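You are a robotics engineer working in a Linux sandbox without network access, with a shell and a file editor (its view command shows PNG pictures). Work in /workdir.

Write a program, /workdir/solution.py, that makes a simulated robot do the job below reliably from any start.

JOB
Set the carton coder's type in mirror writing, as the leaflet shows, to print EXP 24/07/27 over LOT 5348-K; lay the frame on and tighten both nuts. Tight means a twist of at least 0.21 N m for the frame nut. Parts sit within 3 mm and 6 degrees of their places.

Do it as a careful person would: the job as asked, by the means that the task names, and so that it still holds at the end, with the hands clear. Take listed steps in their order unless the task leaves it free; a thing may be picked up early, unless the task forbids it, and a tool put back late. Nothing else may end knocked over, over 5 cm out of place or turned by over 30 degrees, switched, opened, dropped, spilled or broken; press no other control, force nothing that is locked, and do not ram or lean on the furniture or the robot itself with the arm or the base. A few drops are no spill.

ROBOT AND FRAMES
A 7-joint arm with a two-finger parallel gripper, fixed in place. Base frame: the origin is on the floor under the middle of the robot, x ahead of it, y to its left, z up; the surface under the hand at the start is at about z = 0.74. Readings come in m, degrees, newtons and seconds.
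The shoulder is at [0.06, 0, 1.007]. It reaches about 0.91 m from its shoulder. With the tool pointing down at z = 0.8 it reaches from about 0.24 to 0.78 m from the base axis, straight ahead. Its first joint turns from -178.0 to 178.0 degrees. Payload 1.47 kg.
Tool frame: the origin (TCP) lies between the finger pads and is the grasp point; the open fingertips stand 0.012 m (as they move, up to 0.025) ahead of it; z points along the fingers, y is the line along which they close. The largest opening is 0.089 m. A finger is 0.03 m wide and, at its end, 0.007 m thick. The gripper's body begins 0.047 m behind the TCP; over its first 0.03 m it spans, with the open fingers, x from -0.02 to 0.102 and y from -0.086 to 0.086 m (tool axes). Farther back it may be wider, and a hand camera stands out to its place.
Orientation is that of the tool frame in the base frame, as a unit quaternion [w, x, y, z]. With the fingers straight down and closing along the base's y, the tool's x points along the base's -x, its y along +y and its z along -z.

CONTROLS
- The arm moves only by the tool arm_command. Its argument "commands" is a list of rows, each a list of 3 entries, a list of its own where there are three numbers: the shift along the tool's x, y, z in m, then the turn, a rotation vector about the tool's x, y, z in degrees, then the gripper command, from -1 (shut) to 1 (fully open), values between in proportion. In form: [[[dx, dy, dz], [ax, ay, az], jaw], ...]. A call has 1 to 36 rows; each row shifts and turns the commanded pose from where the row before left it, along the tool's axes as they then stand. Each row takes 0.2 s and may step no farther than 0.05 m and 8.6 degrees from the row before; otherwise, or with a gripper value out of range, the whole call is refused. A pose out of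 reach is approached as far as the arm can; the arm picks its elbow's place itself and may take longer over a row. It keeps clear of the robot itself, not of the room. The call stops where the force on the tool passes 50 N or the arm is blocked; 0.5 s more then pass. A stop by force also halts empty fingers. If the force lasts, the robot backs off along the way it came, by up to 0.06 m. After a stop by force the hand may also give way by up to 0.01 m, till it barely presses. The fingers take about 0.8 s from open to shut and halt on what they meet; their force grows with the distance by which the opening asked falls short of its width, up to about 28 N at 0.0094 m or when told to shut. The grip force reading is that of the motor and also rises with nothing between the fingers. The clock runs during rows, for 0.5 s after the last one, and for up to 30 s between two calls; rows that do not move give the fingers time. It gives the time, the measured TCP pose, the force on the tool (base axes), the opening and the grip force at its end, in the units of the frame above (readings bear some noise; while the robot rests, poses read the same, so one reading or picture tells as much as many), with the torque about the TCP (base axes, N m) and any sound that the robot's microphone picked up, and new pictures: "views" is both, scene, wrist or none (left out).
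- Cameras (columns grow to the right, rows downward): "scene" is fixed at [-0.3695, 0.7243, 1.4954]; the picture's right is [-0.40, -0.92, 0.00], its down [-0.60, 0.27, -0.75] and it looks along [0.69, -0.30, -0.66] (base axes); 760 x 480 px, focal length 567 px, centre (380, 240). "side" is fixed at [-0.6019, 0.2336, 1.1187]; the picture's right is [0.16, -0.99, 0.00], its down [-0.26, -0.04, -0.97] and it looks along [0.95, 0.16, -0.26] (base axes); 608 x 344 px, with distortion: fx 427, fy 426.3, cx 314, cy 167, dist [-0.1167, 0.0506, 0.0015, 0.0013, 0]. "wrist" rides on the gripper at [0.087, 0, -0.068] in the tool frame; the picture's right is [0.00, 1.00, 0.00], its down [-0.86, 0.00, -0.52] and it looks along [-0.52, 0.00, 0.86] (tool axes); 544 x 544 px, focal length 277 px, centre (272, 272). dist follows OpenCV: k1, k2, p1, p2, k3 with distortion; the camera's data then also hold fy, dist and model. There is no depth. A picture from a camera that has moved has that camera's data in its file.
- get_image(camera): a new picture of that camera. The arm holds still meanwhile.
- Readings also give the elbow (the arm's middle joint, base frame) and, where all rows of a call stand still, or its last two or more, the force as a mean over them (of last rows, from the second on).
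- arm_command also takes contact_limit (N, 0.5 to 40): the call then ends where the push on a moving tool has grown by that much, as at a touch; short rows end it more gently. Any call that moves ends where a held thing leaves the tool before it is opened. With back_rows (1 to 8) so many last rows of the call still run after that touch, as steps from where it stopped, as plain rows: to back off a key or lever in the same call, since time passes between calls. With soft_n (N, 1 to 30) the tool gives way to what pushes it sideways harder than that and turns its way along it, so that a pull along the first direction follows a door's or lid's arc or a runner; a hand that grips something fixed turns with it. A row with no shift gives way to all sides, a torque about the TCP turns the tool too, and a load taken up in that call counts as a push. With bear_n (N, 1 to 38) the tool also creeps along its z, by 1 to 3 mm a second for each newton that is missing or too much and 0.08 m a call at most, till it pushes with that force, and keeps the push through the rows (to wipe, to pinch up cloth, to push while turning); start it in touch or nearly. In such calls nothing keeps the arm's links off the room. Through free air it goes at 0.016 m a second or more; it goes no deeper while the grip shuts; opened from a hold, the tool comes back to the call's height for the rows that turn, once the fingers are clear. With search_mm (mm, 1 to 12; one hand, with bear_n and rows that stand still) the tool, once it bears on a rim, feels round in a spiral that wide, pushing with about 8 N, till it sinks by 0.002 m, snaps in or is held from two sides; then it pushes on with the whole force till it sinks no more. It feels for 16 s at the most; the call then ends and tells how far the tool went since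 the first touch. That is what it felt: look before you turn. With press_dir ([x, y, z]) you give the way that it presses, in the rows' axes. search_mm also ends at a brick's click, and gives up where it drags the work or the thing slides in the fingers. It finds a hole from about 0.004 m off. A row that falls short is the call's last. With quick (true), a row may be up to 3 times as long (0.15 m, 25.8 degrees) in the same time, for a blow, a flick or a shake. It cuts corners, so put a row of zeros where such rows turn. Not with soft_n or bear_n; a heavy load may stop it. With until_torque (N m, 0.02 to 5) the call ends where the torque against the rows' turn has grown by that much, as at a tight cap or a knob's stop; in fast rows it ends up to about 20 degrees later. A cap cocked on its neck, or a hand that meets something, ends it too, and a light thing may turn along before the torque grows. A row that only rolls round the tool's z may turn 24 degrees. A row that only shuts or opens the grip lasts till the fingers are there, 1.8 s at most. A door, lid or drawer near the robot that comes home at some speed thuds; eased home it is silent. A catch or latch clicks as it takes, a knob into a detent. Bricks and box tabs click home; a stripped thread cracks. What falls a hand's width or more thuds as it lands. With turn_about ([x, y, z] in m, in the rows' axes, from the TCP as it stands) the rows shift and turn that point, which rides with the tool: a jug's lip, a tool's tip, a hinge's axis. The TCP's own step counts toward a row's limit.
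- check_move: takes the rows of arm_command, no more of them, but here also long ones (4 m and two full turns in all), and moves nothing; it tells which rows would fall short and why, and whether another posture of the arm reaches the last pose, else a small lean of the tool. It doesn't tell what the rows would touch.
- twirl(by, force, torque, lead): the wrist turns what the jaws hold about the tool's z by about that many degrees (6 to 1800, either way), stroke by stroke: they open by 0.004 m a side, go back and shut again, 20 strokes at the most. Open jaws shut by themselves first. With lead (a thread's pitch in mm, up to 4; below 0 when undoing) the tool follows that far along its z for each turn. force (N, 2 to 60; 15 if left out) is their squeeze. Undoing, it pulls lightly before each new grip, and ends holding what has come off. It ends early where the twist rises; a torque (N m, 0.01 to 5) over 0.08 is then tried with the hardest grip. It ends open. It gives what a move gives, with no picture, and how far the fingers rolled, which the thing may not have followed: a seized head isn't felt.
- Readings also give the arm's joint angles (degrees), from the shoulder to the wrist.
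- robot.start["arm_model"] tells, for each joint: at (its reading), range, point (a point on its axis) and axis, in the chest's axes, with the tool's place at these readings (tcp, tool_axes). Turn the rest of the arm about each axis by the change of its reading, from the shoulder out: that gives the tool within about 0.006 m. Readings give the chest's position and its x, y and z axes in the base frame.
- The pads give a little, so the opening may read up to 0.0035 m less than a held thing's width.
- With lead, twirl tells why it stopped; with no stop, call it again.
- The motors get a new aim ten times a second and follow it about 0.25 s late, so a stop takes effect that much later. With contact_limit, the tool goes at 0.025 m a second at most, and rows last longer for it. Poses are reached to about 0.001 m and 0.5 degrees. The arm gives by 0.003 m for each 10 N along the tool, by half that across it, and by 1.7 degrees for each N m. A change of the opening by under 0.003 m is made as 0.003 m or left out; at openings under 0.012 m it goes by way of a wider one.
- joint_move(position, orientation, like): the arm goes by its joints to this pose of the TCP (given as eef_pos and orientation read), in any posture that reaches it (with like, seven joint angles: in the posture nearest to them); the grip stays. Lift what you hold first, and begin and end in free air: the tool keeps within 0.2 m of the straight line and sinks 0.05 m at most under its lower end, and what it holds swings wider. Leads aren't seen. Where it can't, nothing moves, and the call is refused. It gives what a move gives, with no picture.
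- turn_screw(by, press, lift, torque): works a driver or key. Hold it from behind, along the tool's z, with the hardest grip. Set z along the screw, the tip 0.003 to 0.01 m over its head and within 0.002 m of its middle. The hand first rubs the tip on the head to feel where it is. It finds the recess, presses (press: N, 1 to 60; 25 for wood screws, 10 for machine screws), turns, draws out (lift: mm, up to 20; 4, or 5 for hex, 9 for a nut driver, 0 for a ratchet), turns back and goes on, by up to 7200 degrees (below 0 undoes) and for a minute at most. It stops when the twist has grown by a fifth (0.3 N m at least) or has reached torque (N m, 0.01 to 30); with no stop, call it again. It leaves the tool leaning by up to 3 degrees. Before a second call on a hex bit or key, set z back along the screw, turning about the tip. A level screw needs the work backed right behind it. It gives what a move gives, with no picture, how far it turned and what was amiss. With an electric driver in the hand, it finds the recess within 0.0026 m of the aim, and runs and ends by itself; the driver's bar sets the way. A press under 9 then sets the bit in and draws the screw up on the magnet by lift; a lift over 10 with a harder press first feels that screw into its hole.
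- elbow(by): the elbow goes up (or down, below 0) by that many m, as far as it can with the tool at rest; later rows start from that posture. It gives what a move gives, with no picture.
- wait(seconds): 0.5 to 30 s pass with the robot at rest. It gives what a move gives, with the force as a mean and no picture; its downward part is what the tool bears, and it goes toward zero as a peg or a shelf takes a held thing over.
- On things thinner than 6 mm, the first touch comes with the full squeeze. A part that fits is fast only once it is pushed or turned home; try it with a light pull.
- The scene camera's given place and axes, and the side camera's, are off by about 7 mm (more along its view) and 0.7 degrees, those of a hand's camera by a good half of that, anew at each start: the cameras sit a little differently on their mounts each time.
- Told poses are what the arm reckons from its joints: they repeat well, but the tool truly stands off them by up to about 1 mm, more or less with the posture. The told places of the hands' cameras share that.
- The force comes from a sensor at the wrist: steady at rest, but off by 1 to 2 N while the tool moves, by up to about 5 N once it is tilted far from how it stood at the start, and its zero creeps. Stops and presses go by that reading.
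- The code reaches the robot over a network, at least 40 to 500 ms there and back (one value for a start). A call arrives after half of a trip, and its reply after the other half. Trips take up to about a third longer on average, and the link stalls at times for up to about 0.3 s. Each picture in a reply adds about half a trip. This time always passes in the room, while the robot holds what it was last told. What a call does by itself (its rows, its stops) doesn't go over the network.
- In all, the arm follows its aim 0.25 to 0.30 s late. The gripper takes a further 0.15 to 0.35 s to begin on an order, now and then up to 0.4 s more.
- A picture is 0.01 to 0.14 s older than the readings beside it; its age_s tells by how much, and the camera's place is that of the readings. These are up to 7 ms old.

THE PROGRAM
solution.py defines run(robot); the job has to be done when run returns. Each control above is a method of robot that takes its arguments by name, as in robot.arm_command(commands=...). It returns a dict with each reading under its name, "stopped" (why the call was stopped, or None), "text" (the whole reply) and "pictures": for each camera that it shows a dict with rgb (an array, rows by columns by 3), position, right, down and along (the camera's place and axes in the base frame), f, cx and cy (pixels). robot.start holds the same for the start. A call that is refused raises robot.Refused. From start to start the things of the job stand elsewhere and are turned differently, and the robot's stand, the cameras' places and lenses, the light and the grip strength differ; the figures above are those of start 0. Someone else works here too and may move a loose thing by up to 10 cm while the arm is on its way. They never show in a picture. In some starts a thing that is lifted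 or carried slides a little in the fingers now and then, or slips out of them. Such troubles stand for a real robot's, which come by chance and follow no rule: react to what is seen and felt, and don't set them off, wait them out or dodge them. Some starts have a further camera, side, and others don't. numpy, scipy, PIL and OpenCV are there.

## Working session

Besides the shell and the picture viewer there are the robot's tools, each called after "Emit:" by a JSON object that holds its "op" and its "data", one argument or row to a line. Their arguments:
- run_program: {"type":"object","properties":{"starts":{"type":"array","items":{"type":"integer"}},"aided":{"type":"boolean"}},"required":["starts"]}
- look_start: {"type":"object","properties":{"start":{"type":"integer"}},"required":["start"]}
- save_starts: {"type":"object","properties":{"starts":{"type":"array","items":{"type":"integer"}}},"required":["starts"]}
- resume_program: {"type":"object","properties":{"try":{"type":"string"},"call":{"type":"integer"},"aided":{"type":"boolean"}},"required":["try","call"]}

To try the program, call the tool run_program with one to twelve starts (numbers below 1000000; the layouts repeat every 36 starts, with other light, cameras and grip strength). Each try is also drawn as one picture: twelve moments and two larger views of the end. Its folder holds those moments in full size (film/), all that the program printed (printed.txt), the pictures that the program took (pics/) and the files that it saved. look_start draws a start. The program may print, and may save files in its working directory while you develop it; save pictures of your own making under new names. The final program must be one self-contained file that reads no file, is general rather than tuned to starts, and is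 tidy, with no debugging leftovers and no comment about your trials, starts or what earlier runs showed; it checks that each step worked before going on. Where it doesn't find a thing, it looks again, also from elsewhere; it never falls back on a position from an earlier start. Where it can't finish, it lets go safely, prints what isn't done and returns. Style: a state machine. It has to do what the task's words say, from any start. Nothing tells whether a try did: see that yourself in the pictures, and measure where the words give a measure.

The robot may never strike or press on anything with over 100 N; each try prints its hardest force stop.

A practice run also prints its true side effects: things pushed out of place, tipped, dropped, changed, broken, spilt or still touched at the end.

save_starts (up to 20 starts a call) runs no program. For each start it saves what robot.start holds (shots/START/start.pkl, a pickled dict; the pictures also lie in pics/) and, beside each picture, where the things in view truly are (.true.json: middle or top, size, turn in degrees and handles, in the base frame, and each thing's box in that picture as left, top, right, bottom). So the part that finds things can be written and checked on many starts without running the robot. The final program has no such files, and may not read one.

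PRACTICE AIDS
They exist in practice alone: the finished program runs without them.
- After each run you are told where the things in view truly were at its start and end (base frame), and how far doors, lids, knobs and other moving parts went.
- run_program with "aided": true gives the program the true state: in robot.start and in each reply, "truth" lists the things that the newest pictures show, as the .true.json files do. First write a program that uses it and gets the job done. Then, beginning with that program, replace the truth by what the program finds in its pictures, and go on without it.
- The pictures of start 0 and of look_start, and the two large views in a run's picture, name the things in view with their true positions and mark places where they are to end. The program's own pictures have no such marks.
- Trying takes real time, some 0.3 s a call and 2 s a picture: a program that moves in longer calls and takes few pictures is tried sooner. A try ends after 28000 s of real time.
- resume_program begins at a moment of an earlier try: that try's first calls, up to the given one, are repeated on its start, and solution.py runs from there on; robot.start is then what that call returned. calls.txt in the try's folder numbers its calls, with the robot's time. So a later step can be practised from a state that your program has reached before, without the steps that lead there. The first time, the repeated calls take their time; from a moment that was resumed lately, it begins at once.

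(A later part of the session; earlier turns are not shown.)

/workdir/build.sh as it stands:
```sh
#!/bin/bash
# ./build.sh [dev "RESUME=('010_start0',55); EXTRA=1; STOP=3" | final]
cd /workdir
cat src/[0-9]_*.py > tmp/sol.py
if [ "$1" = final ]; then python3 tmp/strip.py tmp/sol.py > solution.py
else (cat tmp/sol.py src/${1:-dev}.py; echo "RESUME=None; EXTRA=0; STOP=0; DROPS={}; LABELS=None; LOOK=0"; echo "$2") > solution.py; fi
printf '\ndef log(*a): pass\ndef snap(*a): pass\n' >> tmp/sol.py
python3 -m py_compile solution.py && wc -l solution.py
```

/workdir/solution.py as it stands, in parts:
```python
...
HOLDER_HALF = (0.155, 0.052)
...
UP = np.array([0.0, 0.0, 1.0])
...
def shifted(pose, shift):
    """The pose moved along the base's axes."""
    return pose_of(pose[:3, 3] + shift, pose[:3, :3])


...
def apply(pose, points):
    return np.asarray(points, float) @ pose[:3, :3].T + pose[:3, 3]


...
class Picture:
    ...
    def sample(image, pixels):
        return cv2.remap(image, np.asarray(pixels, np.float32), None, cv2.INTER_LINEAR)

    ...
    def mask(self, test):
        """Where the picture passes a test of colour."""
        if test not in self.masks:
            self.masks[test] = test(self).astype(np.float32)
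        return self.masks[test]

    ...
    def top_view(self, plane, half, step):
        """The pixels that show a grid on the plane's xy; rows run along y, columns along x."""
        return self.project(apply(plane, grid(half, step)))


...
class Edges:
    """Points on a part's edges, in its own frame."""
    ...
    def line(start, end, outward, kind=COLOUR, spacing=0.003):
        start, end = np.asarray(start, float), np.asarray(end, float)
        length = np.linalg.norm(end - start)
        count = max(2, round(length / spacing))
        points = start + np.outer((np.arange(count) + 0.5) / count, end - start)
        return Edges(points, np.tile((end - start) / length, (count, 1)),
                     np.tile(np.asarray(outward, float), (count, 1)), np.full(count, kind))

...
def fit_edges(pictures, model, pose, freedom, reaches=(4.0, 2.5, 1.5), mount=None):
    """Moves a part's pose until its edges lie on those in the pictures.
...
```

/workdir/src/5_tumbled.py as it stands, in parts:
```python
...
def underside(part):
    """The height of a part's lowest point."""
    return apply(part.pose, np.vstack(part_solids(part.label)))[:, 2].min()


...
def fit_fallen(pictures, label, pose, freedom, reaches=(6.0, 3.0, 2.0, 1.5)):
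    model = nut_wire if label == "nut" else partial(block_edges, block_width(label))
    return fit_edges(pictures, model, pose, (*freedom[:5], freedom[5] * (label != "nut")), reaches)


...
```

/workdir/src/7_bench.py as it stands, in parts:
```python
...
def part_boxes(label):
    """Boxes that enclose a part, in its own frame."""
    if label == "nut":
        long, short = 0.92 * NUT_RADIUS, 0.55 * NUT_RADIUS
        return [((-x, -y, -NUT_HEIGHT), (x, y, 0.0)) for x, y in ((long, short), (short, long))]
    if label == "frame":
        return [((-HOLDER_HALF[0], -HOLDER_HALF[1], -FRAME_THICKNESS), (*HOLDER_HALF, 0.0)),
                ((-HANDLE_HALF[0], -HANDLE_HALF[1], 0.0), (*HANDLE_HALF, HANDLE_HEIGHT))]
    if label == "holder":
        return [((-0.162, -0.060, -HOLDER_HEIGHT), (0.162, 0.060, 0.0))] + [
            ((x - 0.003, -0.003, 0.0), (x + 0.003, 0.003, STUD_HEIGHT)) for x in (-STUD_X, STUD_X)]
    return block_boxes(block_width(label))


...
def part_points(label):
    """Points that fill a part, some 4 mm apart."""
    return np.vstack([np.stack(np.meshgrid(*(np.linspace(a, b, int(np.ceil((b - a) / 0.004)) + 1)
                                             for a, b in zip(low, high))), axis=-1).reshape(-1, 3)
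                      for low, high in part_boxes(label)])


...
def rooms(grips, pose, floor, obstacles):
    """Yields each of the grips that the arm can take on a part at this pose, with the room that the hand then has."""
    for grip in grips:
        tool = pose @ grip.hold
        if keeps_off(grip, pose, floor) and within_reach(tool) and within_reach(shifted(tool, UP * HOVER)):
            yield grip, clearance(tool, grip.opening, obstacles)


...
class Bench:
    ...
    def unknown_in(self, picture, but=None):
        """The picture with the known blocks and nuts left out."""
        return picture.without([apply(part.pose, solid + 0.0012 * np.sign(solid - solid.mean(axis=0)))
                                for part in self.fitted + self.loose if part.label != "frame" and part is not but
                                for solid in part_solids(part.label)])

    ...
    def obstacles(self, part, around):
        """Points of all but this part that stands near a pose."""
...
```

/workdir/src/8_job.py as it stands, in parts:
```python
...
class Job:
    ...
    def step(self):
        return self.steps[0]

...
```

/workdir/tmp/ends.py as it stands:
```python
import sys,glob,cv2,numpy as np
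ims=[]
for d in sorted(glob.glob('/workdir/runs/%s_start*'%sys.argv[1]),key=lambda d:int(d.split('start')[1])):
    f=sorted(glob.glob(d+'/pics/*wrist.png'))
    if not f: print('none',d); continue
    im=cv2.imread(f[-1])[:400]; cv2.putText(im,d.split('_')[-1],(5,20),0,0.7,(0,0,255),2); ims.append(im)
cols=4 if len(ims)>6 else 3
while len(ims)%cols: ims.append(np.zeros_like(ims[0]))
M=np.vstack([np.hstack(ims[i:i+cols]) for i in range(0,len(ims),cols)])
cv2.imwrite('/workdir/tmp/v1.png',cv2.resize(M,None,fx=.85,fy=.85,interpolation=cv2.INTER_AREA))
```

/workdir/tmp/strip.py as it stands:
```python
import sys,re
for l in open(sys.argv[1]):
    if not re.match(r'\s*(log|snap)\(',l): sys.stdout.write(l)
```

Emit:
{"op": "run_program", "data": {
  "starts": [80,81,82,83,84,85,86,87]
}}

```text
start 80: the program ran to its end; ended at 1070 s after 388 calls; force stops 0; side effects: none; picture: runs/035_start80/film.png
truly, at the start (base frame, m): expiry word type block middle [0.351, 0.319, 0.757], turned 121.0 degrees; figure two type block middle [0.658, 0.257, 0.761], turned -45.0 degrees; figure four type block middle [0.67, 0.339, 0.761], turned -45.0 degrees; slash type block middle [0.242, 0.642, 0.761], turned -57.0 degrees; figure nought type block middle [0.564, 0.165, 0.761], turned -45.0 degrees; figure seven type block middle [0.326, 0.756, 0.761], turned -57.0 degrees; slash type block middle [0.187, 0.606, 0.761], turned -57.0 degrees; figure two type block middle [0.298, 0.678, 0.761], turned -57.0 degrees; figure seven type block middle [0.705, 0.304, 0.761], turned -45.0 degrees; lot word type block middle [0.164, 0.458, 0.757], turned 70.0 degrees; figure five type block middle [0.529, 0.201, 0.761], turned -45.0 degrees; figure three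 type block middle [0.576, 0.247, 0.761], turned -45.0 degrees; figure four type block middle [0.353, 0.714, 0.761], turned -57.0 degrees; figure eight type block middle [0.271, 0.72, 0.761], turned -57.0 degrees; dash type block middle [0.16, 0.648, 0.761], turned -57.0 degrees; letter k type block middle [0.623, 0.293, 0.761], turned -45.0 degrees
truly, at the end (base frame, m): expiry word type block middle [0.485, 0.4, 0.769], turned -45.0 degrees; figure two type block middle [0.384, 0.5, 0.769], turned -45.0 degrees; figure four type block middle [0.451, 0.433, 0.769], turned -45.0 degrees; slash type block middle [0.438, 0.446, 0.769], turned -45.0 degrees; figure nought type block middle [0.425, 0.46, 0.769], turned -45.0 degrees; figure seven type block middle [0.371, 0.513, 0.769], turned -45.0 degrees; slash type block middle [0.398, 0.487, 0.769], turned -45.0 degrees; figure two type block middle [0.465, 0.42, 0.769], turned -45.0 degrees; figure seven type block middle [0.411, 0.473, 0.769], turned -45.0 degrees; lot word type block middle [0.443, 0.357, 0.769], turned -45.0 degrees; figure five type block middle [0.423, 0.377, 0.769], turned -45.0 degrees; figure three type block middle [0.409, 0.391, 0.769], turned -45.0 degrees; figure four type block middle [0.396, 0.404, 0.769], turned -45.0 degrees; figure eight type block middle [0.383, 0.418, 0.769], turned -45.0 degrees; dash type block middle [0.369, 0.431, 0.769], turned -45.0 degrees; letter k type block middle [0.356, 0.444, 0.769], turned -45.0 degrees
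Done: the type is set, the frame is on and both nuts are tight.
left 0 real 1420

start 81: the program ran to its end; ended at 1072 s after 380 calls; force stops 0; side effects: none; picture: runs/035_start81/film.png
truly, at the start (base frame, m): expiry word type block middle [0.116, 0.404, 0.757], turned -16.0 degrees; figure two type block middle [0.473, 0.266, 0.761], turned -45.0 degrees; figure four type block middle [0.485, 0.348, 0.761], turned -45.0 degrees; slash type block middle [0.055, 0.676, 0.761], turned -40.0 degrees; figure nought type block middle [0.379, 0.173, 0.761], turned -45.0 degrees; figure seven type block middle [0.102, 0.809, 0.761], turned -40.0 degrees; slash type block middle [0.012, 0.626, 0.761], turned -40.0 degrees; figure two type block middle [0.098, 0.726, 0.761], turned -40.0 degrees; figure seven type block middle [0.52, 0.312, 0.761], turned -45.0 degrees; lot word type block middle [0.073, 0.442, 0.757], turned -126.0 degrees; figure five type block middle [0.344, 0.209, 0.761], turned -45.0 degrees; figure three type block middle [0.391, 0.255, 0.761], turned -45.0 degrees; figure four type block middle [0.14, 0.776, 0.761], turned -40.0 degrees; figure eight type block middle [0.06, 0.759, 0.761], turned -40.0 degrees; dash type block middle [-0.026, 0.658, 0.761], turned -40.0 degrees; letter k type block middle [0.438, 0.301, 0.761], turned -45.0 degrees
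truly, at the end (base frame, m): expiry word type block middle [0.309, 0.435, 0.769], turned -45.0 degrees; figure two type block middle [0.208, 0.536, 0.769], turned -45.0 degrees; figure four type block middle [0.275, 0.468, 0.769], turned -45.0 degrees; slash type block middle [0.221, 0.522, 0.769], turned -45.0 degrees; figure nought type block middle [0.248, 0.496, 0.769], turned -45.0 degrees; figure seven type block middle [0.195, 0.549, 0.769], turned -45.0 degrees; slash type block middle [0.262, 0.482, 0.769], turned -45.0 degrees; figure two type block middle [0.289, 0.455, 0.769], turned -45.0 degrees; figure seven type block middle [0.234, 0.509, 0.769], turned -45.0 degrees; lot word type block middle [0.267, 0.392, 0.769], turned -45.0 degrees; figure five type block middle [0.246, 0.413, 0.769], turned -45.0 degrees; figure three type block middle [0.232, 0.426, 0.769], turned -45.0 degrees; figure four type block middle [0.22, 0.44, 0.769], turned -45.0 degrees; figure eight type block middle [0.206, 0.453, 0.769], turned -45.0 degrees; dash type block middle [0.192, 0.467, 0.769], turned -45.0 degrees; letter k type block middle [0.179, 0.48, 0.769], turned -45.0 degrees
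Done: the type is set, the frame is on and both nuts are tight.
left 0 real 1423

start 82: the program ran to its end; ended at 1030 s after 363 calls; force stops 0; side effects: none; picture: runs/035_start82/film.png
truly, at the start (base frame, m): expiry word type block middle [0.178, 0.373, 0.757], turned 19.0 degrees; figure two type block middle [0.587, 0.318, 0.761], turned -29.0 degrees; figure four type block middle [0.576, 0.4, 0.761], turned -29.0 degrees; slash type block middle [0.103, 0.676, 0.761], turned -59.0 degrees; figure nought type block middle [0.523, 0.203, 0.761], turned -29.0 degrees; figure seven type block middle [0.191, 0.786, 0.761], turned -59.0 degrees; slash type block middle [0.046, 0.642, 0.761], turned -59.0 degrees; figure two type block middle [0.16, 0.71, 0.761], turned -59.0 degrees; figure seven type block middle [0.619, 0.376, 0.761], turned -29.0 degrees; lot word type block middle [0.317, 0.247, 0.757], turned 12.0 degrees; figure five type block middle [0.479, 0.227, 0.761], turned -29.0 degrees; figure three type block middle [0.511, 0.285, 0.761], turned -29.0 degrees; figure four type block middle [0.216, 0.743, 0.761], turned -59.0 degrees; figure eight type block middle [0.134, 0.753, 0.761], turned -59.0 degrees; dash type block middle [0.021, 0.686, 0.761], turned -59.0 degrees; letter k type block middle [0.543, 0.343, 0.761], turned -29.0 degrees
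truly, at the end (base frame, m): expiry word type block middle [0.379, 0.435, 0.769], turned -45.0 degrees; figure two type block middle [0.279, 0.536, 0.769], turned -45.0 degrees; figure four type block middle [0.346, 0.469, 0.769], turned -45.0 degrees; slash type block middle [0.332, 0.482, 0.769], turned -45.0 degrees; figure nought type block middle [0.319, 0.496, 0.769], turned -45.0 degrees; figure seven type block middle [0.266, 0.549, 0.769], turned -45.0 degrees; slash type block middle [0.292, 0.523, 0.769], turned -45.0 degrees; figure two type block middle [0.359, 0.456, 0.769], turned -45.0 degrees; figure seven type block middle [0.306, 0.509, 0.769], turned -45.0 degrees; lot word type block middle [0.337, 0.393, 0.769], turned -45.0 degrees; figure five type block middle [0.317, 0.413, 0.769], turned -45.0 degrees; figure three type block middle [0.303, 0.427, 0.769], turned -45.0 degrees; figure four type block middle [0.29, 0.44, 0.769], turned -45.0 degrees; figure eight type block middle [0.277, 0.454, 0.769], turned -45.0 degrees; dash type block middle [0.263, 0.467, 0.769], turned -45.0 degrees; letter k type block middle [0.25, 0.481, 0.769], turned -45.0 degrees
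Done: the type is set, the frame is on and both nuts are tight.
left 0 real 1403

start 83: the program ran to its end; ended at 1021 s after 368 calls; force stops 0; side effects: none; picture: runs/035_start83/film.png
truly, at the start (base frame, m): expiry word type block middle [0.311, 0.274, 0.757], turned 45.0 degrees; figure two type block middle [0.607, 0.29, 0.761], turned -47.0 degrees; figure four type block middle [0.621, 0.371, 0.761], turned -47.0 degrees; slash type block middle [0.171, 0.626, 0.761], turned -46.0 degrees; figure nought type block middle [0.51, 0.2, 0.761], turned -47.0 degrees; figure seven type block middle [0.232, 0.754, 0.761], turned -46.0 degrees; slash type block middle [0.123, 0.581, 0.761], turned -46.0 degrees; figure two type block middle [0.219, 0.672, 0.761], turned -46.0 degrees; figure seven type block middle [0.655, 0.335, 0.761], turned -47.0 degrees; lot word type block middle [0.086, 0.483, 0.757], turned 153.0 degrees; figure five type block middle [0.476, 0.237, 0.761], turned -47.0 degrees; figure three type block middle [0.524, 0.282, 0.761], turned -47.0 degrees; figure four type block middle [0.266, 0.718, 0.761], turned -46.0 degrees; figure eight type block middle [0.184, 0.708, 0.761], turned -46.0 degrees; dash type block middle [0.089, 0.617, 0.761], turned -46.0 degrees; letter k type block middle [0.573, 0.327, 0.761], turned -47.0 degrees
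truly, at the end (base frame, m): expiry word type block middle [0.415, 0.4, 0.769], turned -45.0 degrees; figure two type block middle [0.315, 0.501, 0.769], turned -45.0 degrees; figure four type block middle [0.381, 0.433, 0.769], turned -45.0 degrees; slash type block middle [0.368, 0.447, 0.769], turned -45.0 degrees; figure nought type block middle [0.355, 0.46, 0.769], turned -45.0 degrees; figure seven type block middle [0.301, 0.514, 0.769], turned -45.0 degrees; slash type block middle [0.328, 0.487, 0.769], turned -45.0 degrees; figure two type block middle [0.395, 0.419, 0.769], turned -45.0 degrees; figure seven type block middle [0.341, 0.474, 0.769], turned -45.0 degrees; lot word type block middle [0.373, 0.357, 0.769], turned -45.0 degrees; figure five type block middle [0.352, 0.377, 0.769], turned -46.0 degrees; figure three type block middle [0.339, 0.391, 0.769], turned -45.0 degrees; figure four type block middle [0.325, 0.404, 0.769], turned -45.0 degrees; figure eight type block middle [0.312, 0.418, 0.769], turned -45.0 degrees; dash type block middle [0.299, 0.432, 0.769], turned -45.0 degrees; letter k type block middle [0.285, 0.445, 0.769], turned -45.0 degrees
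Done: the type is set, the frame is on and both nuts are tight.
left 0 real 1404

start 84: the program ran to its end; ended at 1064 s after 339 calls; force stops 0; side effects: none; picture: runs/035_start84/film.png
truly, at the start (base frame, m): expiry word type block middle [0.232, 0.304, 0.757], turned 109.0 degrees; figure two type block middle [0.542, 0.214, 0.761], turned -70.0 degrees; figure four type block middle [0.587, 0.283, 0.761], turned -70.0 degrees; slash type block middle [0.086, 0.602, 0.761], turned -48.0 degrees; figure nought type block middle [0.418, 0.169, 0.761], turned -70.0 degrees; figure seven type block middle [0.149, 0.728, 0.761], turned -48.0 degrees; slash type block middle [0.037, 0.557, 0.761], turned -48.0 degrees; figure two type block middle [0.134, 0.646, 0.761], turned -48.0 degrees; figure seven type block middle [0.604, 0.236, 0.761], turned -70.0 degrees; lot word type block middle [0.115, 0.388, 0.757], turned -170.0 degrees; figure five type block middle [0.401, 0.216, 0.761], turned -70.0 degrees; figure three type block middle [0.463, 0.239, 0.761], turned -70.0 degrees; figure four type block middle [0.183, 0.691, 0.761], turned -48.0 degrees; figure eight type block middle [0.101, 0.683, 0.761], turned -48.0 degrees; dash type block middle [0.003, 0.594, 0.761], turned -48.0 degrees; letter k type block middle [0.525, 0.261, 0.761], turned -70.0 degrees
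truly, at the end (base frame, m): expiry word type block middle [0.344, 0.4, 0.769], turned -45.0 degrees; figure two type block middle [0.244, 0.5, 0.769], turned -45.0 degrees; figure four type block middle [0.255, 0.404, 0.769], turned -45.0 degrees; slash type block middle [0.298, 0.446, 0.769], turned -45.0 degrees; figure nought type block middle [0.284, 0.46, 0.769], turned -45.0 degrees; figure seven type block middle [0.27, 0.473, 0.769], turned -45.0 degrees; slash type block middle [0.257, 0.487, 0.769], turned -45.0 degrees; figure two type block middle [0.324, 0.419, 0.769], turned -45.0 degrees; figure seven type block middle [0.23, 0.513, 0.769], turned -45.0 degrees; lot word type block middle [0.302, 0.357, 0.769], turned -45.0 degrees; figure five type block middle [0.282, 0.377, 0.769], turned -45.0 degrees; figure three type block middle [0.269, 0.391, 0.769], turned -45.0 degrees; figure four type block middle [0.311, 0.433, 0.769], turned -45.0 degrees; figure eight type block middle [0.242, 0.417, 0.769], turned -45.0 degrees; dash type block middle [0.228, 0.431, 0.769], turned -45.0 degrees; letter k type block middle [0.215, 0.444, 0.769], turned -45.0 degrees
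Done: the type is set, the frame is on and both nuts are tight.
left 0 real 1419

start 85: the program ran to its end; ended at 1011 s after 347 calls; force stops 0; side effects: none; picture: runs/035_start85/film.png
truly, at the start (base frame, m): expiry word type block middle [0.235, 0.437, 0.757], turned 178.0 degrees; figure two type block middle [0.643, 0.213, 0.761], turned -39.0 degrees; figure four type block middle [0.646, 0.296, 0.761], turned -39.0 degrees; slash type block middle [0.221, 0.607, 0.761], turned -38.0 degrees; figure nought type block middle [0.559, 0.111, 0.761], turned -39.0 degrees; figure seven type block middle [0.263, 0.742, 0.761], turned -38.0 degrees; slash type block middle [0.181, 0.555, 0.761], turned -38.0 degrees; figure two type block middle [0.262, 0.659, 0.761], turned -38.0 degrees; figure seven type block middle [0.685, 0.264, 0.761], turned -39.0 degrees; lot word type block middle [0.139, 0.464, 0.757], turned 72.0 degrees; figure five type block middle [0.521, 0.143, 0.761], turned -39.0 degrees; figure three type block middle [0.563, 0.194, 0.761], turned -39.0 degrees; figure four type block middle [0.302, 0.711, 0.761], turned -38.0 degrees; figure eight type block middle [0.222, 0.69, 0.761], turned -38.0 degrees; dash type block middle [0.141, 0.585, 0.761], turned -38.0 degrees; letter k type block middle [0.604, 0.245, 0.761], turned -39.0 degrees
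truly, at the end (base frame, m): expiry word type block middle [0.486, 0.399, 0.769], turned -45.0 degrees; figure two type block middle [0.386, 0.5, 0.769], turned -45.0 degrees; figure four type block middle [0.453, 0.432, 0.769], turned -45.0 degrees; slash type block middle [0.439, 0.446, 0.769], turned -45.0 degrees; figure nought type block middle [0.426, 0.46, 0.769], turned -45.0 degrees; figure seven type block middle [0.372, 0.513, 0.769], turned -45.0 degrees; slash type block middle [0.399, 0.487, 0.769], turned -45.0 degrees; figure two type block middle [0.466, 0.419, 0.769], turned -45.0 degrees; figure seven type block middle [0.412, 0.473, 0.769], turned -45.0 degrees; lot word type block middle [0.443, 0.357, 0.769], turned -45.0 degrees; figure five type block middle [0.423, 0.377, 0.769], turned -45.0 degrees; figure three type block middle [0.41, 0.39, 0.769], turned -45.0 degrees; figure four type block middle [0.397, 0.404, 0.769], turned -45.0 degrees; figure eight type block middle [0.383, 0.417, 0.769], turned -45.0 degrees; dash type block middle [0.37, 0.431, 0.769], turned -45.0 degrees; letter k type block middle [0.356, 0.444, 0.769], turned -45.0 degrees
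Done: the type is set, the frame is on and both nuts are tight.
left 0 real 1395

start 86: the program ran to its end; ended at 895 s after 317 calls; force stops 0; side effects: none; picture: runs/035_start86/film.png
truly, at the start (base frame, m): expiry word type block middle [0.308, 0.228, 0.757], turned -165.0 degrees; figure two type block middle [0.54, -0.162, 0.761], turned -97.0 degrees; figure four type block middle [0.611, -0.12, 0.761], turned -97.0 degrees; slash type block middle [0.418, 0.395, 0.761], turned -90.0 degrees; figure nought type block middle [0.409, -0.147, 0.761], turned -97.0 degrees; figure seven type block middle [0.55, 0.444, 0.761], turned -90.0 degrees; slash type block middle [0.352, 0.395, 0.761], turned -90.0 degrees; figure two type block middle [0.484, 0.395, 0.761], turned -90.0 degrees; figure seven type block middle [0.605, -0.17, 0.761], turned -97.0 degrees; lot word type block middle [0.483, 0.532, 0.757], turned 177.0 degrees; figure five type block middle [0.415, -0.097, 0.761], turned -97.0 degrees; figure three type block middle [0.48, -0.105, 0.761], turned -97.0 degrees; figure four type block middle [0.55, 0.394, 0.761], turned -90.0 degrees; figure eight type block middle [0.484, 0.445, 0.761], turned -90.0 degrees; dash type block middle [0.352, 0.445, 0.761], turned -90.0 degrees; letter k type block middle [0.546, -0.113, 0.761], turned -97.0 degrees
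truly, at the end (base frame, m): expiry word type block middle [0.476, 0.089, 0.769], turned -90.0 degrees; figure two type block middle [0.476, 0.232, 0.769], turned -90.0 degrees; figure four type block middle [0.416, 0.155, 0.769], turned -90.0 degrees; slash type block middle [0.476, 0.156, 0.769], turned -89.0 degrees; figure nought type block middle [0.477, 0.175, 0.769], turned -90.0 degrees; figure seven type block middle [0.476, 0.194, 0.769], turned -90.0 degrees; slash type block middle [0.476, 0.213, 0.769], turned -90.0 degrees; figure two type block middle [0.477, 0.118, 0.769], turned -89.0 degrees; figure seven type block middle [0.476, 0.251, 0.769], turned -90.0 degrees; lot word type block middle [0.417, 0.089, 0.769], turned -90.0 degrees; figure five type block middle [0.417, 0.118, 0.769], turned -90.0 degrees; figure three type block middle [0.417, 0.137, 0.769], turned -90.0 degrees; figure four type block middle [0.476, 0.137, 0.769], turned -90.0 degrees; figure eight type block middle [0.417, 0.174, 0.769], turned -90.0 degrees; dash type block middle [0.417, 0.194, 0.769], turned -90.0 degrees; letter k type block middle [0.417, 0.213, 0.769], turned -90.0 degrees
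Done: the type is set, the frame is on and both nuts are tight.
left 0 real 1355

start 87: the program ran to its end; ended at 924 s after 343 calls; force stops 0; side effects: none; picture: runs/035_start87/film.png
truly, at the start (base frame, m): expiry word type block middle [0.301, 0.245, 0.757], turned -12.0 degrees; figure two type block middle [0.536, 0.21, 0.761], turned -62.0 degrees; figure four type block middle [0.571, 0.285, 0.761], turned -62.0 degrees; slash type block middle [0.094, 0.603, 0.761], turned -39.0 degrees; figure nought type block middle [0.419, 0.149, 0.761], turned -62.0 degrees; figure seven type block middle [0.138, 0.737, 0.761], turned -39.0 degrees; slash type block middle [0.052, 0.552, 0.761], turned -39.0 degrees; figure two type block middle [0.135, 0.654, 0.761], turned -39.0 degrees; figure seven type block middle [0.594, 0.241, 0.761], turned -62.0 degrees; lot word type block middle [0.159, 0.388, 0.757], turned 5.0 degrees; figure five type block middle [0.396, 0.193, 0.761], turned -62.0 degrees; figure three type block middle [0.454, 0.224, 0.761], turned -62.0 degrees; figure four type block middle [0.177, 0.705, 0.761], turned -39.0 degrees; figure eight type block middle [0.097, 0.686, 0.761], turned -39.0 degrees; dash type block middle [0.013, 0.583, 0.761], turned -39.0 degrees; letter k type block middle [0.512, 0.254, 0.761], turned -62.0 degrees
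truly, at the end (base frame, m): expiry word type block middle [0.345, 0.399, 0.769], turned -45.0 degrees; figure two type block middle [0.244, 0.5, 0.769], turned -45.0 degrees; figure four type block middle [0.255, 0.404, 0.769], turned -45.0 degrees; slash type block middle [0.298, 0.446, 0.769], turned -45.0 degrees; figure nought type block middle [0.284, 0.459, 0.769], turned -45.0 degrees; figure seven type block middle [0.271, 0.473, 0.769], turned -45.0 degrees; slash type block middle [0.258, 0.487, 0.769], turned -45.0 degrees; figure two type block middle [0.324, 0.419, 0.769], turned -45.0 degrees; figure seven type block middle [0.231, 0.514, 0.769], turned -45.0 degrees; lot word type block middle [0.302, 0.357, 0.769], turned -45.0 degrees; figure five type block middle [0.282, 0.377, 0.769], turned -45.0 degrees; figure three type block middle [0.269, 0.391, 0.769], turned -45.0 degrees; figure four type block middle [0.311, 0.433, 0.769], turned -45.0 degrees; figure eight type block middle [0.242, 0.417, 0.769], turned -45.0 degrees; dash type block middle [0.228, 0.431, 0.769], turned -46.0 degrees; letter k type block middle [0.215, 0.444, 0.769], turned -45.0 degrees
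Done: the type is set, the frame is on and both nuts are tight.
left 0 real 1246
```

```bash
cd /workdir; python3 tmp/ev.py 035 2>&1 | cut -c1-700; grep -h "^\[[0-9]*\] tight" runs/03[35]_*/log.txt | awk '{print $3}' | sort | sed -n '1p;$p'; cd tmp && python3 ends.py 035
```

```text
035_start80 felt 2 relays 6 holder 0.76 | [145]held:7 0.81 z-2.6 r0.0 ; [189] NOTE unwind [33.7, 15.8, 20.9, 132.3, -70.4, -1.2, 59. ; [191] NOTE unwound [49.2, -19.8, 1.4, 124.6, 0.6, 75.2, -0.3
035_start81 felt 2 relays 4 holder 0.77 | [164] NOTE unwind [44.1, 15.5, 33.8, 127.3, -148.6, 4.6, 139 ; [166] NOTE unwound [67.0, -20.0, 2.0, 125.0, 0.9, 75.0, -0.9 ; [235] NOTE unwind [80.0, 10.3, 0.5, 143.9, -9.9, -8.2, 7.8] ; [237] NOTE unwound [67.3, -20.2, 2.1, 125.3, 0.5, 74.8, -0.5 ; [310] NOTE miss None 0.0000 ; [312] LOST <175.1 312.9 772.0 ; [312]search:blank ; [314]sits:blank 0.00 ; [380]sits:clock 0.69
035_start82 felt 1 relays 4 holder 0.71 | [153] NOTE unwind [116.1, 24.1, -51.2, 142.8, -38.8, -31.0,  ; [155] NOTE unwound [61.1, -20.0, 1.3, 125.1, 0.3, 74.8, -0.2 ; [307] LOST <412.6 579.3 745.6 ; [307]search:frame ; [322]sits:frame 0.70 ; [363]sits:clock 0.69
035_start83 felt 0 relays 4 holder 0.72 | 
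035_start84 felt 1 relays 2 holder 0.75 | [105]held:0 0.74 z-2.4 r0.0 ; [223]held:4 0.73 z-3.1 r0.0 ; [286]felt:blank 2.7 ; [304]sits:frame 0.65
035_start85 felt 0 relays 3 holder 0.71 | [309]sits:frame 0.66 ; [345]sits:clock 0.68 ; [345]sits:clock 0.63
035_start86 felt 2 relays 1 holder 0.75 | [130]held:2 0.83 z-2.7 r0.0 ; [279]sits:frame 0.66 ; [317]sits:clock 0.62
035_start87 felt 0 relays 3 holder 0.69 | [343]sits:clock 0.68
5.8917
6.5778
```

View /workdir/tmp/v1.png

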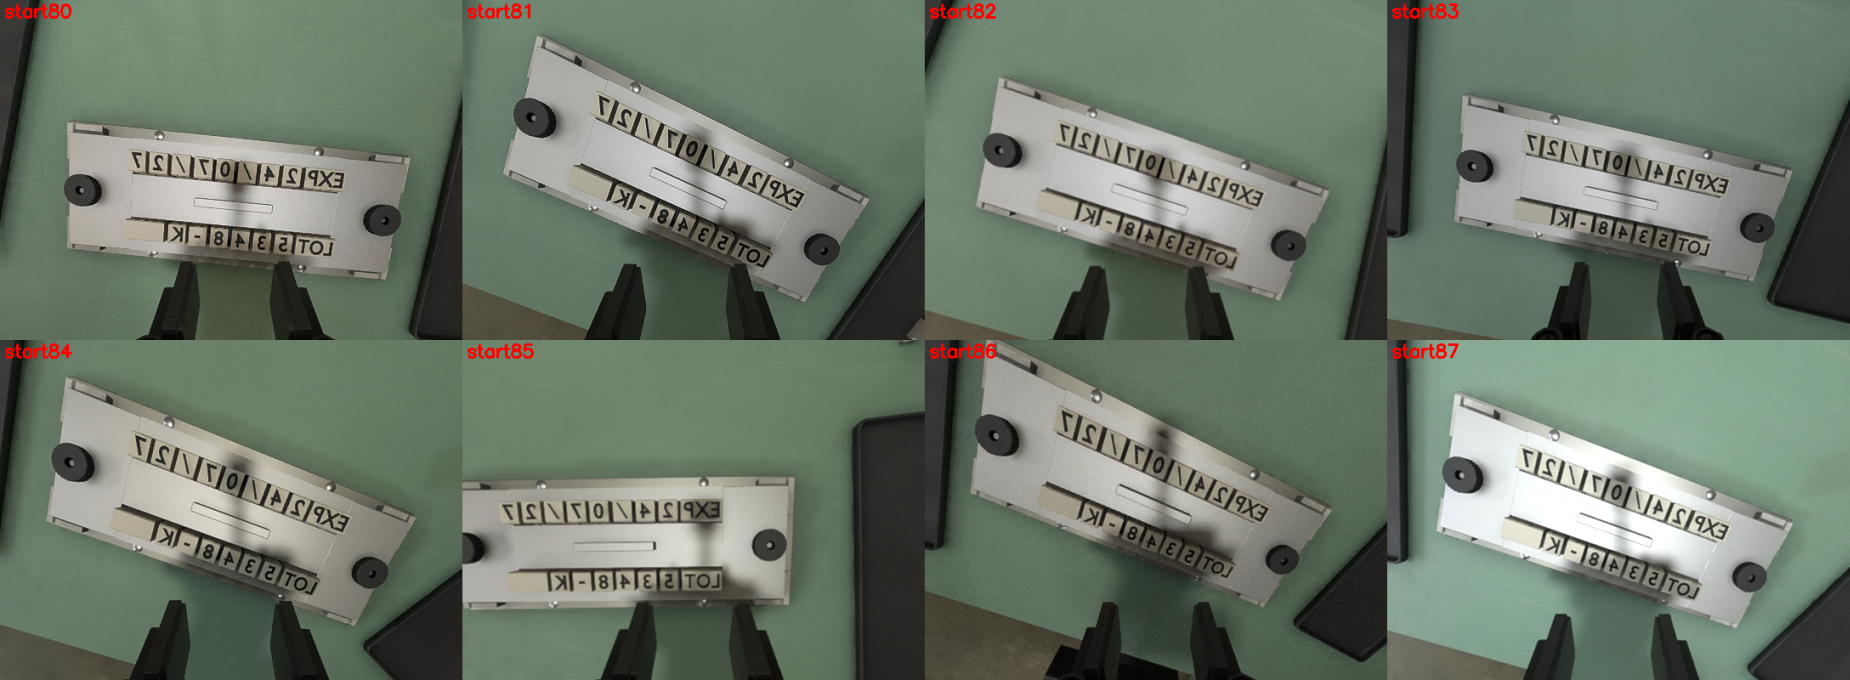

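```bash
cd /workdir && awk '/== choose blank/{f=1} f' runs/035_start81/log.txt | cut -c1-200 | grep -v " spot " | head -16; ./build.sh final; python3 -m pyflakes solution.py 2>&1 | head; awk 'length>120{print FILENAME": "FNR": "length}' solution.py; python3 - <<'E'
import ast,re
src=open('/workdir/solution.py').read(); t=ast.parse(src)
names=set()
for n in ast.walk(t):
    if isinstance(n,(ast.FunctionDef,ast.ClassDef)): names.add(n.name)
    if isinstance(n,ast.Import): names|={a.asname or a.name for a in n.names}
    if isinstance(n,ast.ImportFrom): names|={a.asname or a.name for a in n.names}
for n in t.body:
    if isinstance(n,ast.Assign):
        for x in ast.walk(n.targets[0]):
            if isinstance(x,ast.Name): names.add(x.id)
print('unused',[n for n in names if len(re.findall(r'\b'+n+r'\b',src))<2])
for f in ast.walk(t):
    if isinstance(f,ast.FunctionDef):
        st={x.id for x in ast.walk(f) if isinstance(x,ast.Name) and isinstance(x.ctx,ast.Store)}|{a.arg for a in f.args.args}
        ld={x.id for x in ast.walk(f) if isinstance(x,ast.Name) and isinstance(x.ctx,ast.Load)}
        u=st-ld-{'_','self'}
        if u: print(f.name,u)
attrs=set(re.findall(r'self\.(\w+)',src))
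print([a for a in attrs if len(re.findall(r'\.'+a+r'\b',src))<2 and ('def '+a) not in src])
E
```

```text
[305] == choose blank clock 580 real 559
[305] == approach blank clock 580 real 559
[307] approach blank<174.8 313.2 772.0|0.00 0.00 41.11> t0.41 blank<175.1 312.9 772.0|0.00 0.00 41.25> t0.58 grip(h0 l0 z8 o38 D) None [57.8, -12.5, 12.7, 155.3, 4.2, 37.2, 26.0]
[307] == take blank clock 585 real 563
[310] shut 0.0000 0.0180 <0.4 -0.3 -0.3|0.51 -0.05 -0.12>
[310] NOTE miss None 0.0000
[312] LOST <175.1 312.9 772.0|0.00 0.00 41.25>
[312] == search blank clock 593 real 569
[314] sits 0.0000 blank 0.0000
[314] collar 0.7500 0.3277
[317] fallen <242.8 299.4 772.2|-1.67 -0.52 40.43> 0.8234 401 0
[317] == choose blank clock 606 real 589
[317] == approach blank clock 606 real 589
[320] approach blank<243.1 298.8 772.2|0.00 0.00 40.14> t0.60 blank<243.4 299.2 772.2|0.00 0.00 40.15> t0.56 grip(h0 l0 z14 o30 D) None [55.2, -10.0, 3.4, 151.9, 1.2, 37.7, 17.4]
[320] == take blank clock 614 real 595
[323] shut 0.0179 0.0180 <0.0 -0.3 0.5|0.28 0.23 -0.09>
2111 solution.py
python3.13: No module named pyflakes
solution.py: 889: 126
solution.py: 890: 125
solution.py: 957: 122
solution.py: 961: 128
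solution.py: 977: 128
solution.py: 1064: 122
solution.py: 1251: 122
solution.py: 1571: 125
solution.py: 1608: 129
solution.py: 1888: 121
solution.py: 1903: 121
unused []
[]
```

```bash
cd /workdir && awk 'length>120 && !/^ *(log|snap)\(/{print FILENAME":"FNR": "$0}' src/[0-9]_*.py
```

```text
src/5_parts.py:80:             lines += [Edges.line((-hx + 0.003, y + s * hy, 0), (hx - 0.003, y + s * hy, 0), (0, s * sense, 0), spacing=0.005),
src/5_parts.py:81:                       Edges.line((s * hx, y - hy + 0.002, 0), (s * hx, y + hy - 0.002, 0), (s * sense, 0, 0), spacing=0.002)]
src/5_parts.py:148:         fits = [fit_edges([picture], frame_edges, start, (0.5, 1.5, 3, 5, 0.5, 0.5), (5.0, 3.0, 1.5)) for start in starts]
src/5_parts.py:152:         fits = [fit_edges([view], partial(held_edges, label), shifted(pose, -UP * drop), (0.15, 0.15, 1.5, 0, 0, 0), (2.0, 1.5))
src/5_parts.py:170:     if label == "frame" and picture.sample(picture.mask(holder_blue), picture.top_view(seat, HOLDER_HALF, 0.004)).mean() > 0.15:
src/5_tumbled.py:86:     views = [match_shapes(picture, fallen_mask(picture, label), part_solids(label), poses, 0.014) for picture in pictures]
src/6_arm.py:155:         """Goes by the joints to a pose in free air, in the posture given or else in an upright one. False if it can't."""
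src/7_bench.py:288:         points = np.vstack([apply(thing.pose, part_points(thing.label)) for thing in things] + [clutter[beyond.any(axis=1)]])
src/7_bench.py:325:         options = [(grip, room) for grip, room in rooms(grips, part.pose, underside(part), self.bench.obstacles(part, part.pose))
src/8_job.py:233:             fit = fit_fallen([self.bench.unknown_in(picture, but=part)], part.label, part.pose, (0.5, 0.5, 0.5, 1, 1, 1))
src/8_job.py:249:         grips = list(islice(filter(in_reach, planner.grips()), self.step.misses + 1)) or list(islice(planner.grips(), 1))
```

```bash
cd /workdir && python3 - <<'E'
def sub(f,a,b,n=1):
    s=open(f).read(); assert s.count(a)==n,(f,a,s.count(a)); open(f,'w').write(s.replace(a,b))
P='src/5_parts.py'
sub(P,'''            lines += [Edges.line((-hx + 0.003, y + s * hy, 0), (hx - 0.003, y + s * hy, 0), (0, s * sense, 0), spacing=0.005),
                      Edges.line((s * hx, y - hy + 0.002, 0), (s * hx, y + hy - 0.002, 0), (s * sense, 0, 0), spacing=0.002)]
''','''            side, end, out = y + s * hy, s * hx, s * sense
            lines += [Edges.line((-hx + 0.003, side, 0), (hx - 0.003, side, 0), (0, out, 0), spacing=0.005),
                      Edges.line((end, y - hy + 0.002, 0), (end, y + hy - 0.002, 0), (out, 0, 0), spacing=0.002)]
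''')
sub(P,'''(5.0, 3.0, 1.5)) for start in starts]''','''(5.0, 3.0, 1.5))
                for start in starts]''')
sub(P,'''        fits = [fit_edges([view], partial(held_edges, label), shifted(pose, -UP * drop), (0.15, 0.15, 1.5, 0, 0, 0), (2.0, 1.5))
                for drop in np.arange(0.0, 0.009, 0.0015)]
''','''        starts = [shifted(pose, -UP * drop) for drop in np.arange(0.0, 0.009, 0.0015)]
        fits = [fit_edges([view], partial(held_edges, label), start, (0.15, 0.15, 1.5, 0, 0, 0), (2.0, 1.5))
                for start in starts]
''')
sub(P,'''    if label == "frame" and picture.sample(picture.mask(holder_blue), picture.top_view(seat, HOLDER_HALF, 0.004)).mean() > 0.15:
        return False
''','''    if label == "frame":
        uncovered = picture.sample(picture.mask(holder_blue), picture.top_view(seat, HOLDER_HALF, 0.004))
        if uncovered.mean() > 0.15:
            return False
''')
sub('src/5_tumbled.py','''poses, 0.014) for picture in pictures]''','''poses, 0.014)
             for picture in pictures]''')
sub('src/6_arm.py','''"""Goes by the joints to a pose in free air, in the posture given or else in an upright one. False if it can't."""''','''"""Goes by the joints to a pose in free air, in this posture or an upright one. False if it can't."""''')
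sub('src/7_bench.py','''        points = np.vstack([apply(thing.pose, part_points(thing.label)) for thing in things] + [clutter[beyond.any(axis=1)]])
''','''        clutter = clutter[beyond.any(axis=1)]
        points = np.vstack([apply(thing.pose, part_points(thing.label)) for thing in things] + [clutter])
''')
sub('src/7_bench.py','''        options = [(grip, room) for grip, room in rooms(grips, part.pose, underside(part), self.bench.obstacles(part, part.pose))
''','''        obstacles = self.bench.obstacles(part, part.pose)
        options = [(grip, room) for grip, room in rooms(grips, part.pose, underside(part), obstacles)
''')
sub('src/8_job.py','''            fit = fit_fallen([self.bench.unknown_in(picture, but=part)], part.label, part.pose, (0.5, 0.5, 0.5, 1, 1, 1))
''','''            view = self.bench.unknown_in(picture, but=part)
            fit = fit_fallen([view], part.label, part.pose, (0.5, 0.5, 0.5, 1, 1, 1))
''')
sub('src/8_job.py','''        grips = list(islice(filter(in_reach, planner.grips()), self.step.misses + 1)) or list(islice(planner.grips(), 1))
''','''        reachable = list(islice(filter(in_reach, planner.grips()), self.step.misses + 1))
        grips = reachable or list(islice(planner.grips(), 1))
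''')
E
./build.sh final; awk 'length>120' solution.py; grep -n "log(\|snap(" solution.py; grep -n "#" solution.py | grep -v "# ----" | cut -c1-150 | awk -F'#' '{print $1 "#" $2}' | sed 's/^\([0-9]*\):.*#/\1 #/' | head -70; ./build.sh dev ""; cp solution.py tmp/good_036.py
```

```text
2121 solution.py
227:    red, green, blue = np.moveaxis(np.log(smooth), 2, 0)
241:        logs = np.log(cv2.GaussianBlur(self.rgb, (0, 0), 1.0) + 0.01)
19 # The robot and the parts
23 # from the shoulder to the wrist, folded and stretched, less a reserve
24 # from the wrist to the TCP, along the tool ...
25 # ... and across it
29 # beyond this the wrist comes too near to the bench
30 # between the hand and other things
31 # how far the fingers open to let go
32 # how far over a grip the hand stops to look
33 # the TCP's height between places
35 # The holder's frame lies in the middle of its top: x along the rows, y towards the EXP row.
44 # A block's frame lies in the middle of its face, x along the line of print.
59 # A nut's frame lies in the middle of its knurled head's top; it stands on a collar.
65 # mm
66 # from the stud's tip down to the frame
67 # N m; tight means 0.21
69 # The two lines, each set from right to left, as seen from above.
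99 # Geometry
193 # Pictures
432 # Fitting a part's edges to pictures
434 # what an edge looks like, going outward
508 # of the edge points in view, those that lie on an edge in the picture
552 # The holder
626 # The type blocks
628 # The outlines of the mirrored glyphs, as seen on a block's face, in tenths of a millimetre.
814 # The nuts and the frame
940 # A part in the hand or in its seat
988 # Parts that have fallen
1106 # The arm
1122 # where a held part left the fingers
1293 # What is known of the bench, and how to take hold of a part
1346 # the tool's pose in the part's frame
1347 # on the way in
1348 # of the part between the fingers
1349 # whether the part can go to its seat in this grip
1350 # 1 where the pads cover enough of the part
1351 # where to put the part first, if it can't go to its seat
1672 # The job
1674 # Places to look from, in the holder's frame; the first round covers the trays and the bench's front.
1688 # where the part is to end, in the holder's frame
1690 # grips that came to nothing; the next try takes another
1696 # the height at which it is still clear of everything
1697 # N
1698 # the height below which it is in
1728 # the part in hand or about to be taken
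1853 # from afar, any wide block on its side looks blank
2086 # the fingers may slip on a tight nut
2258 solution.py
```

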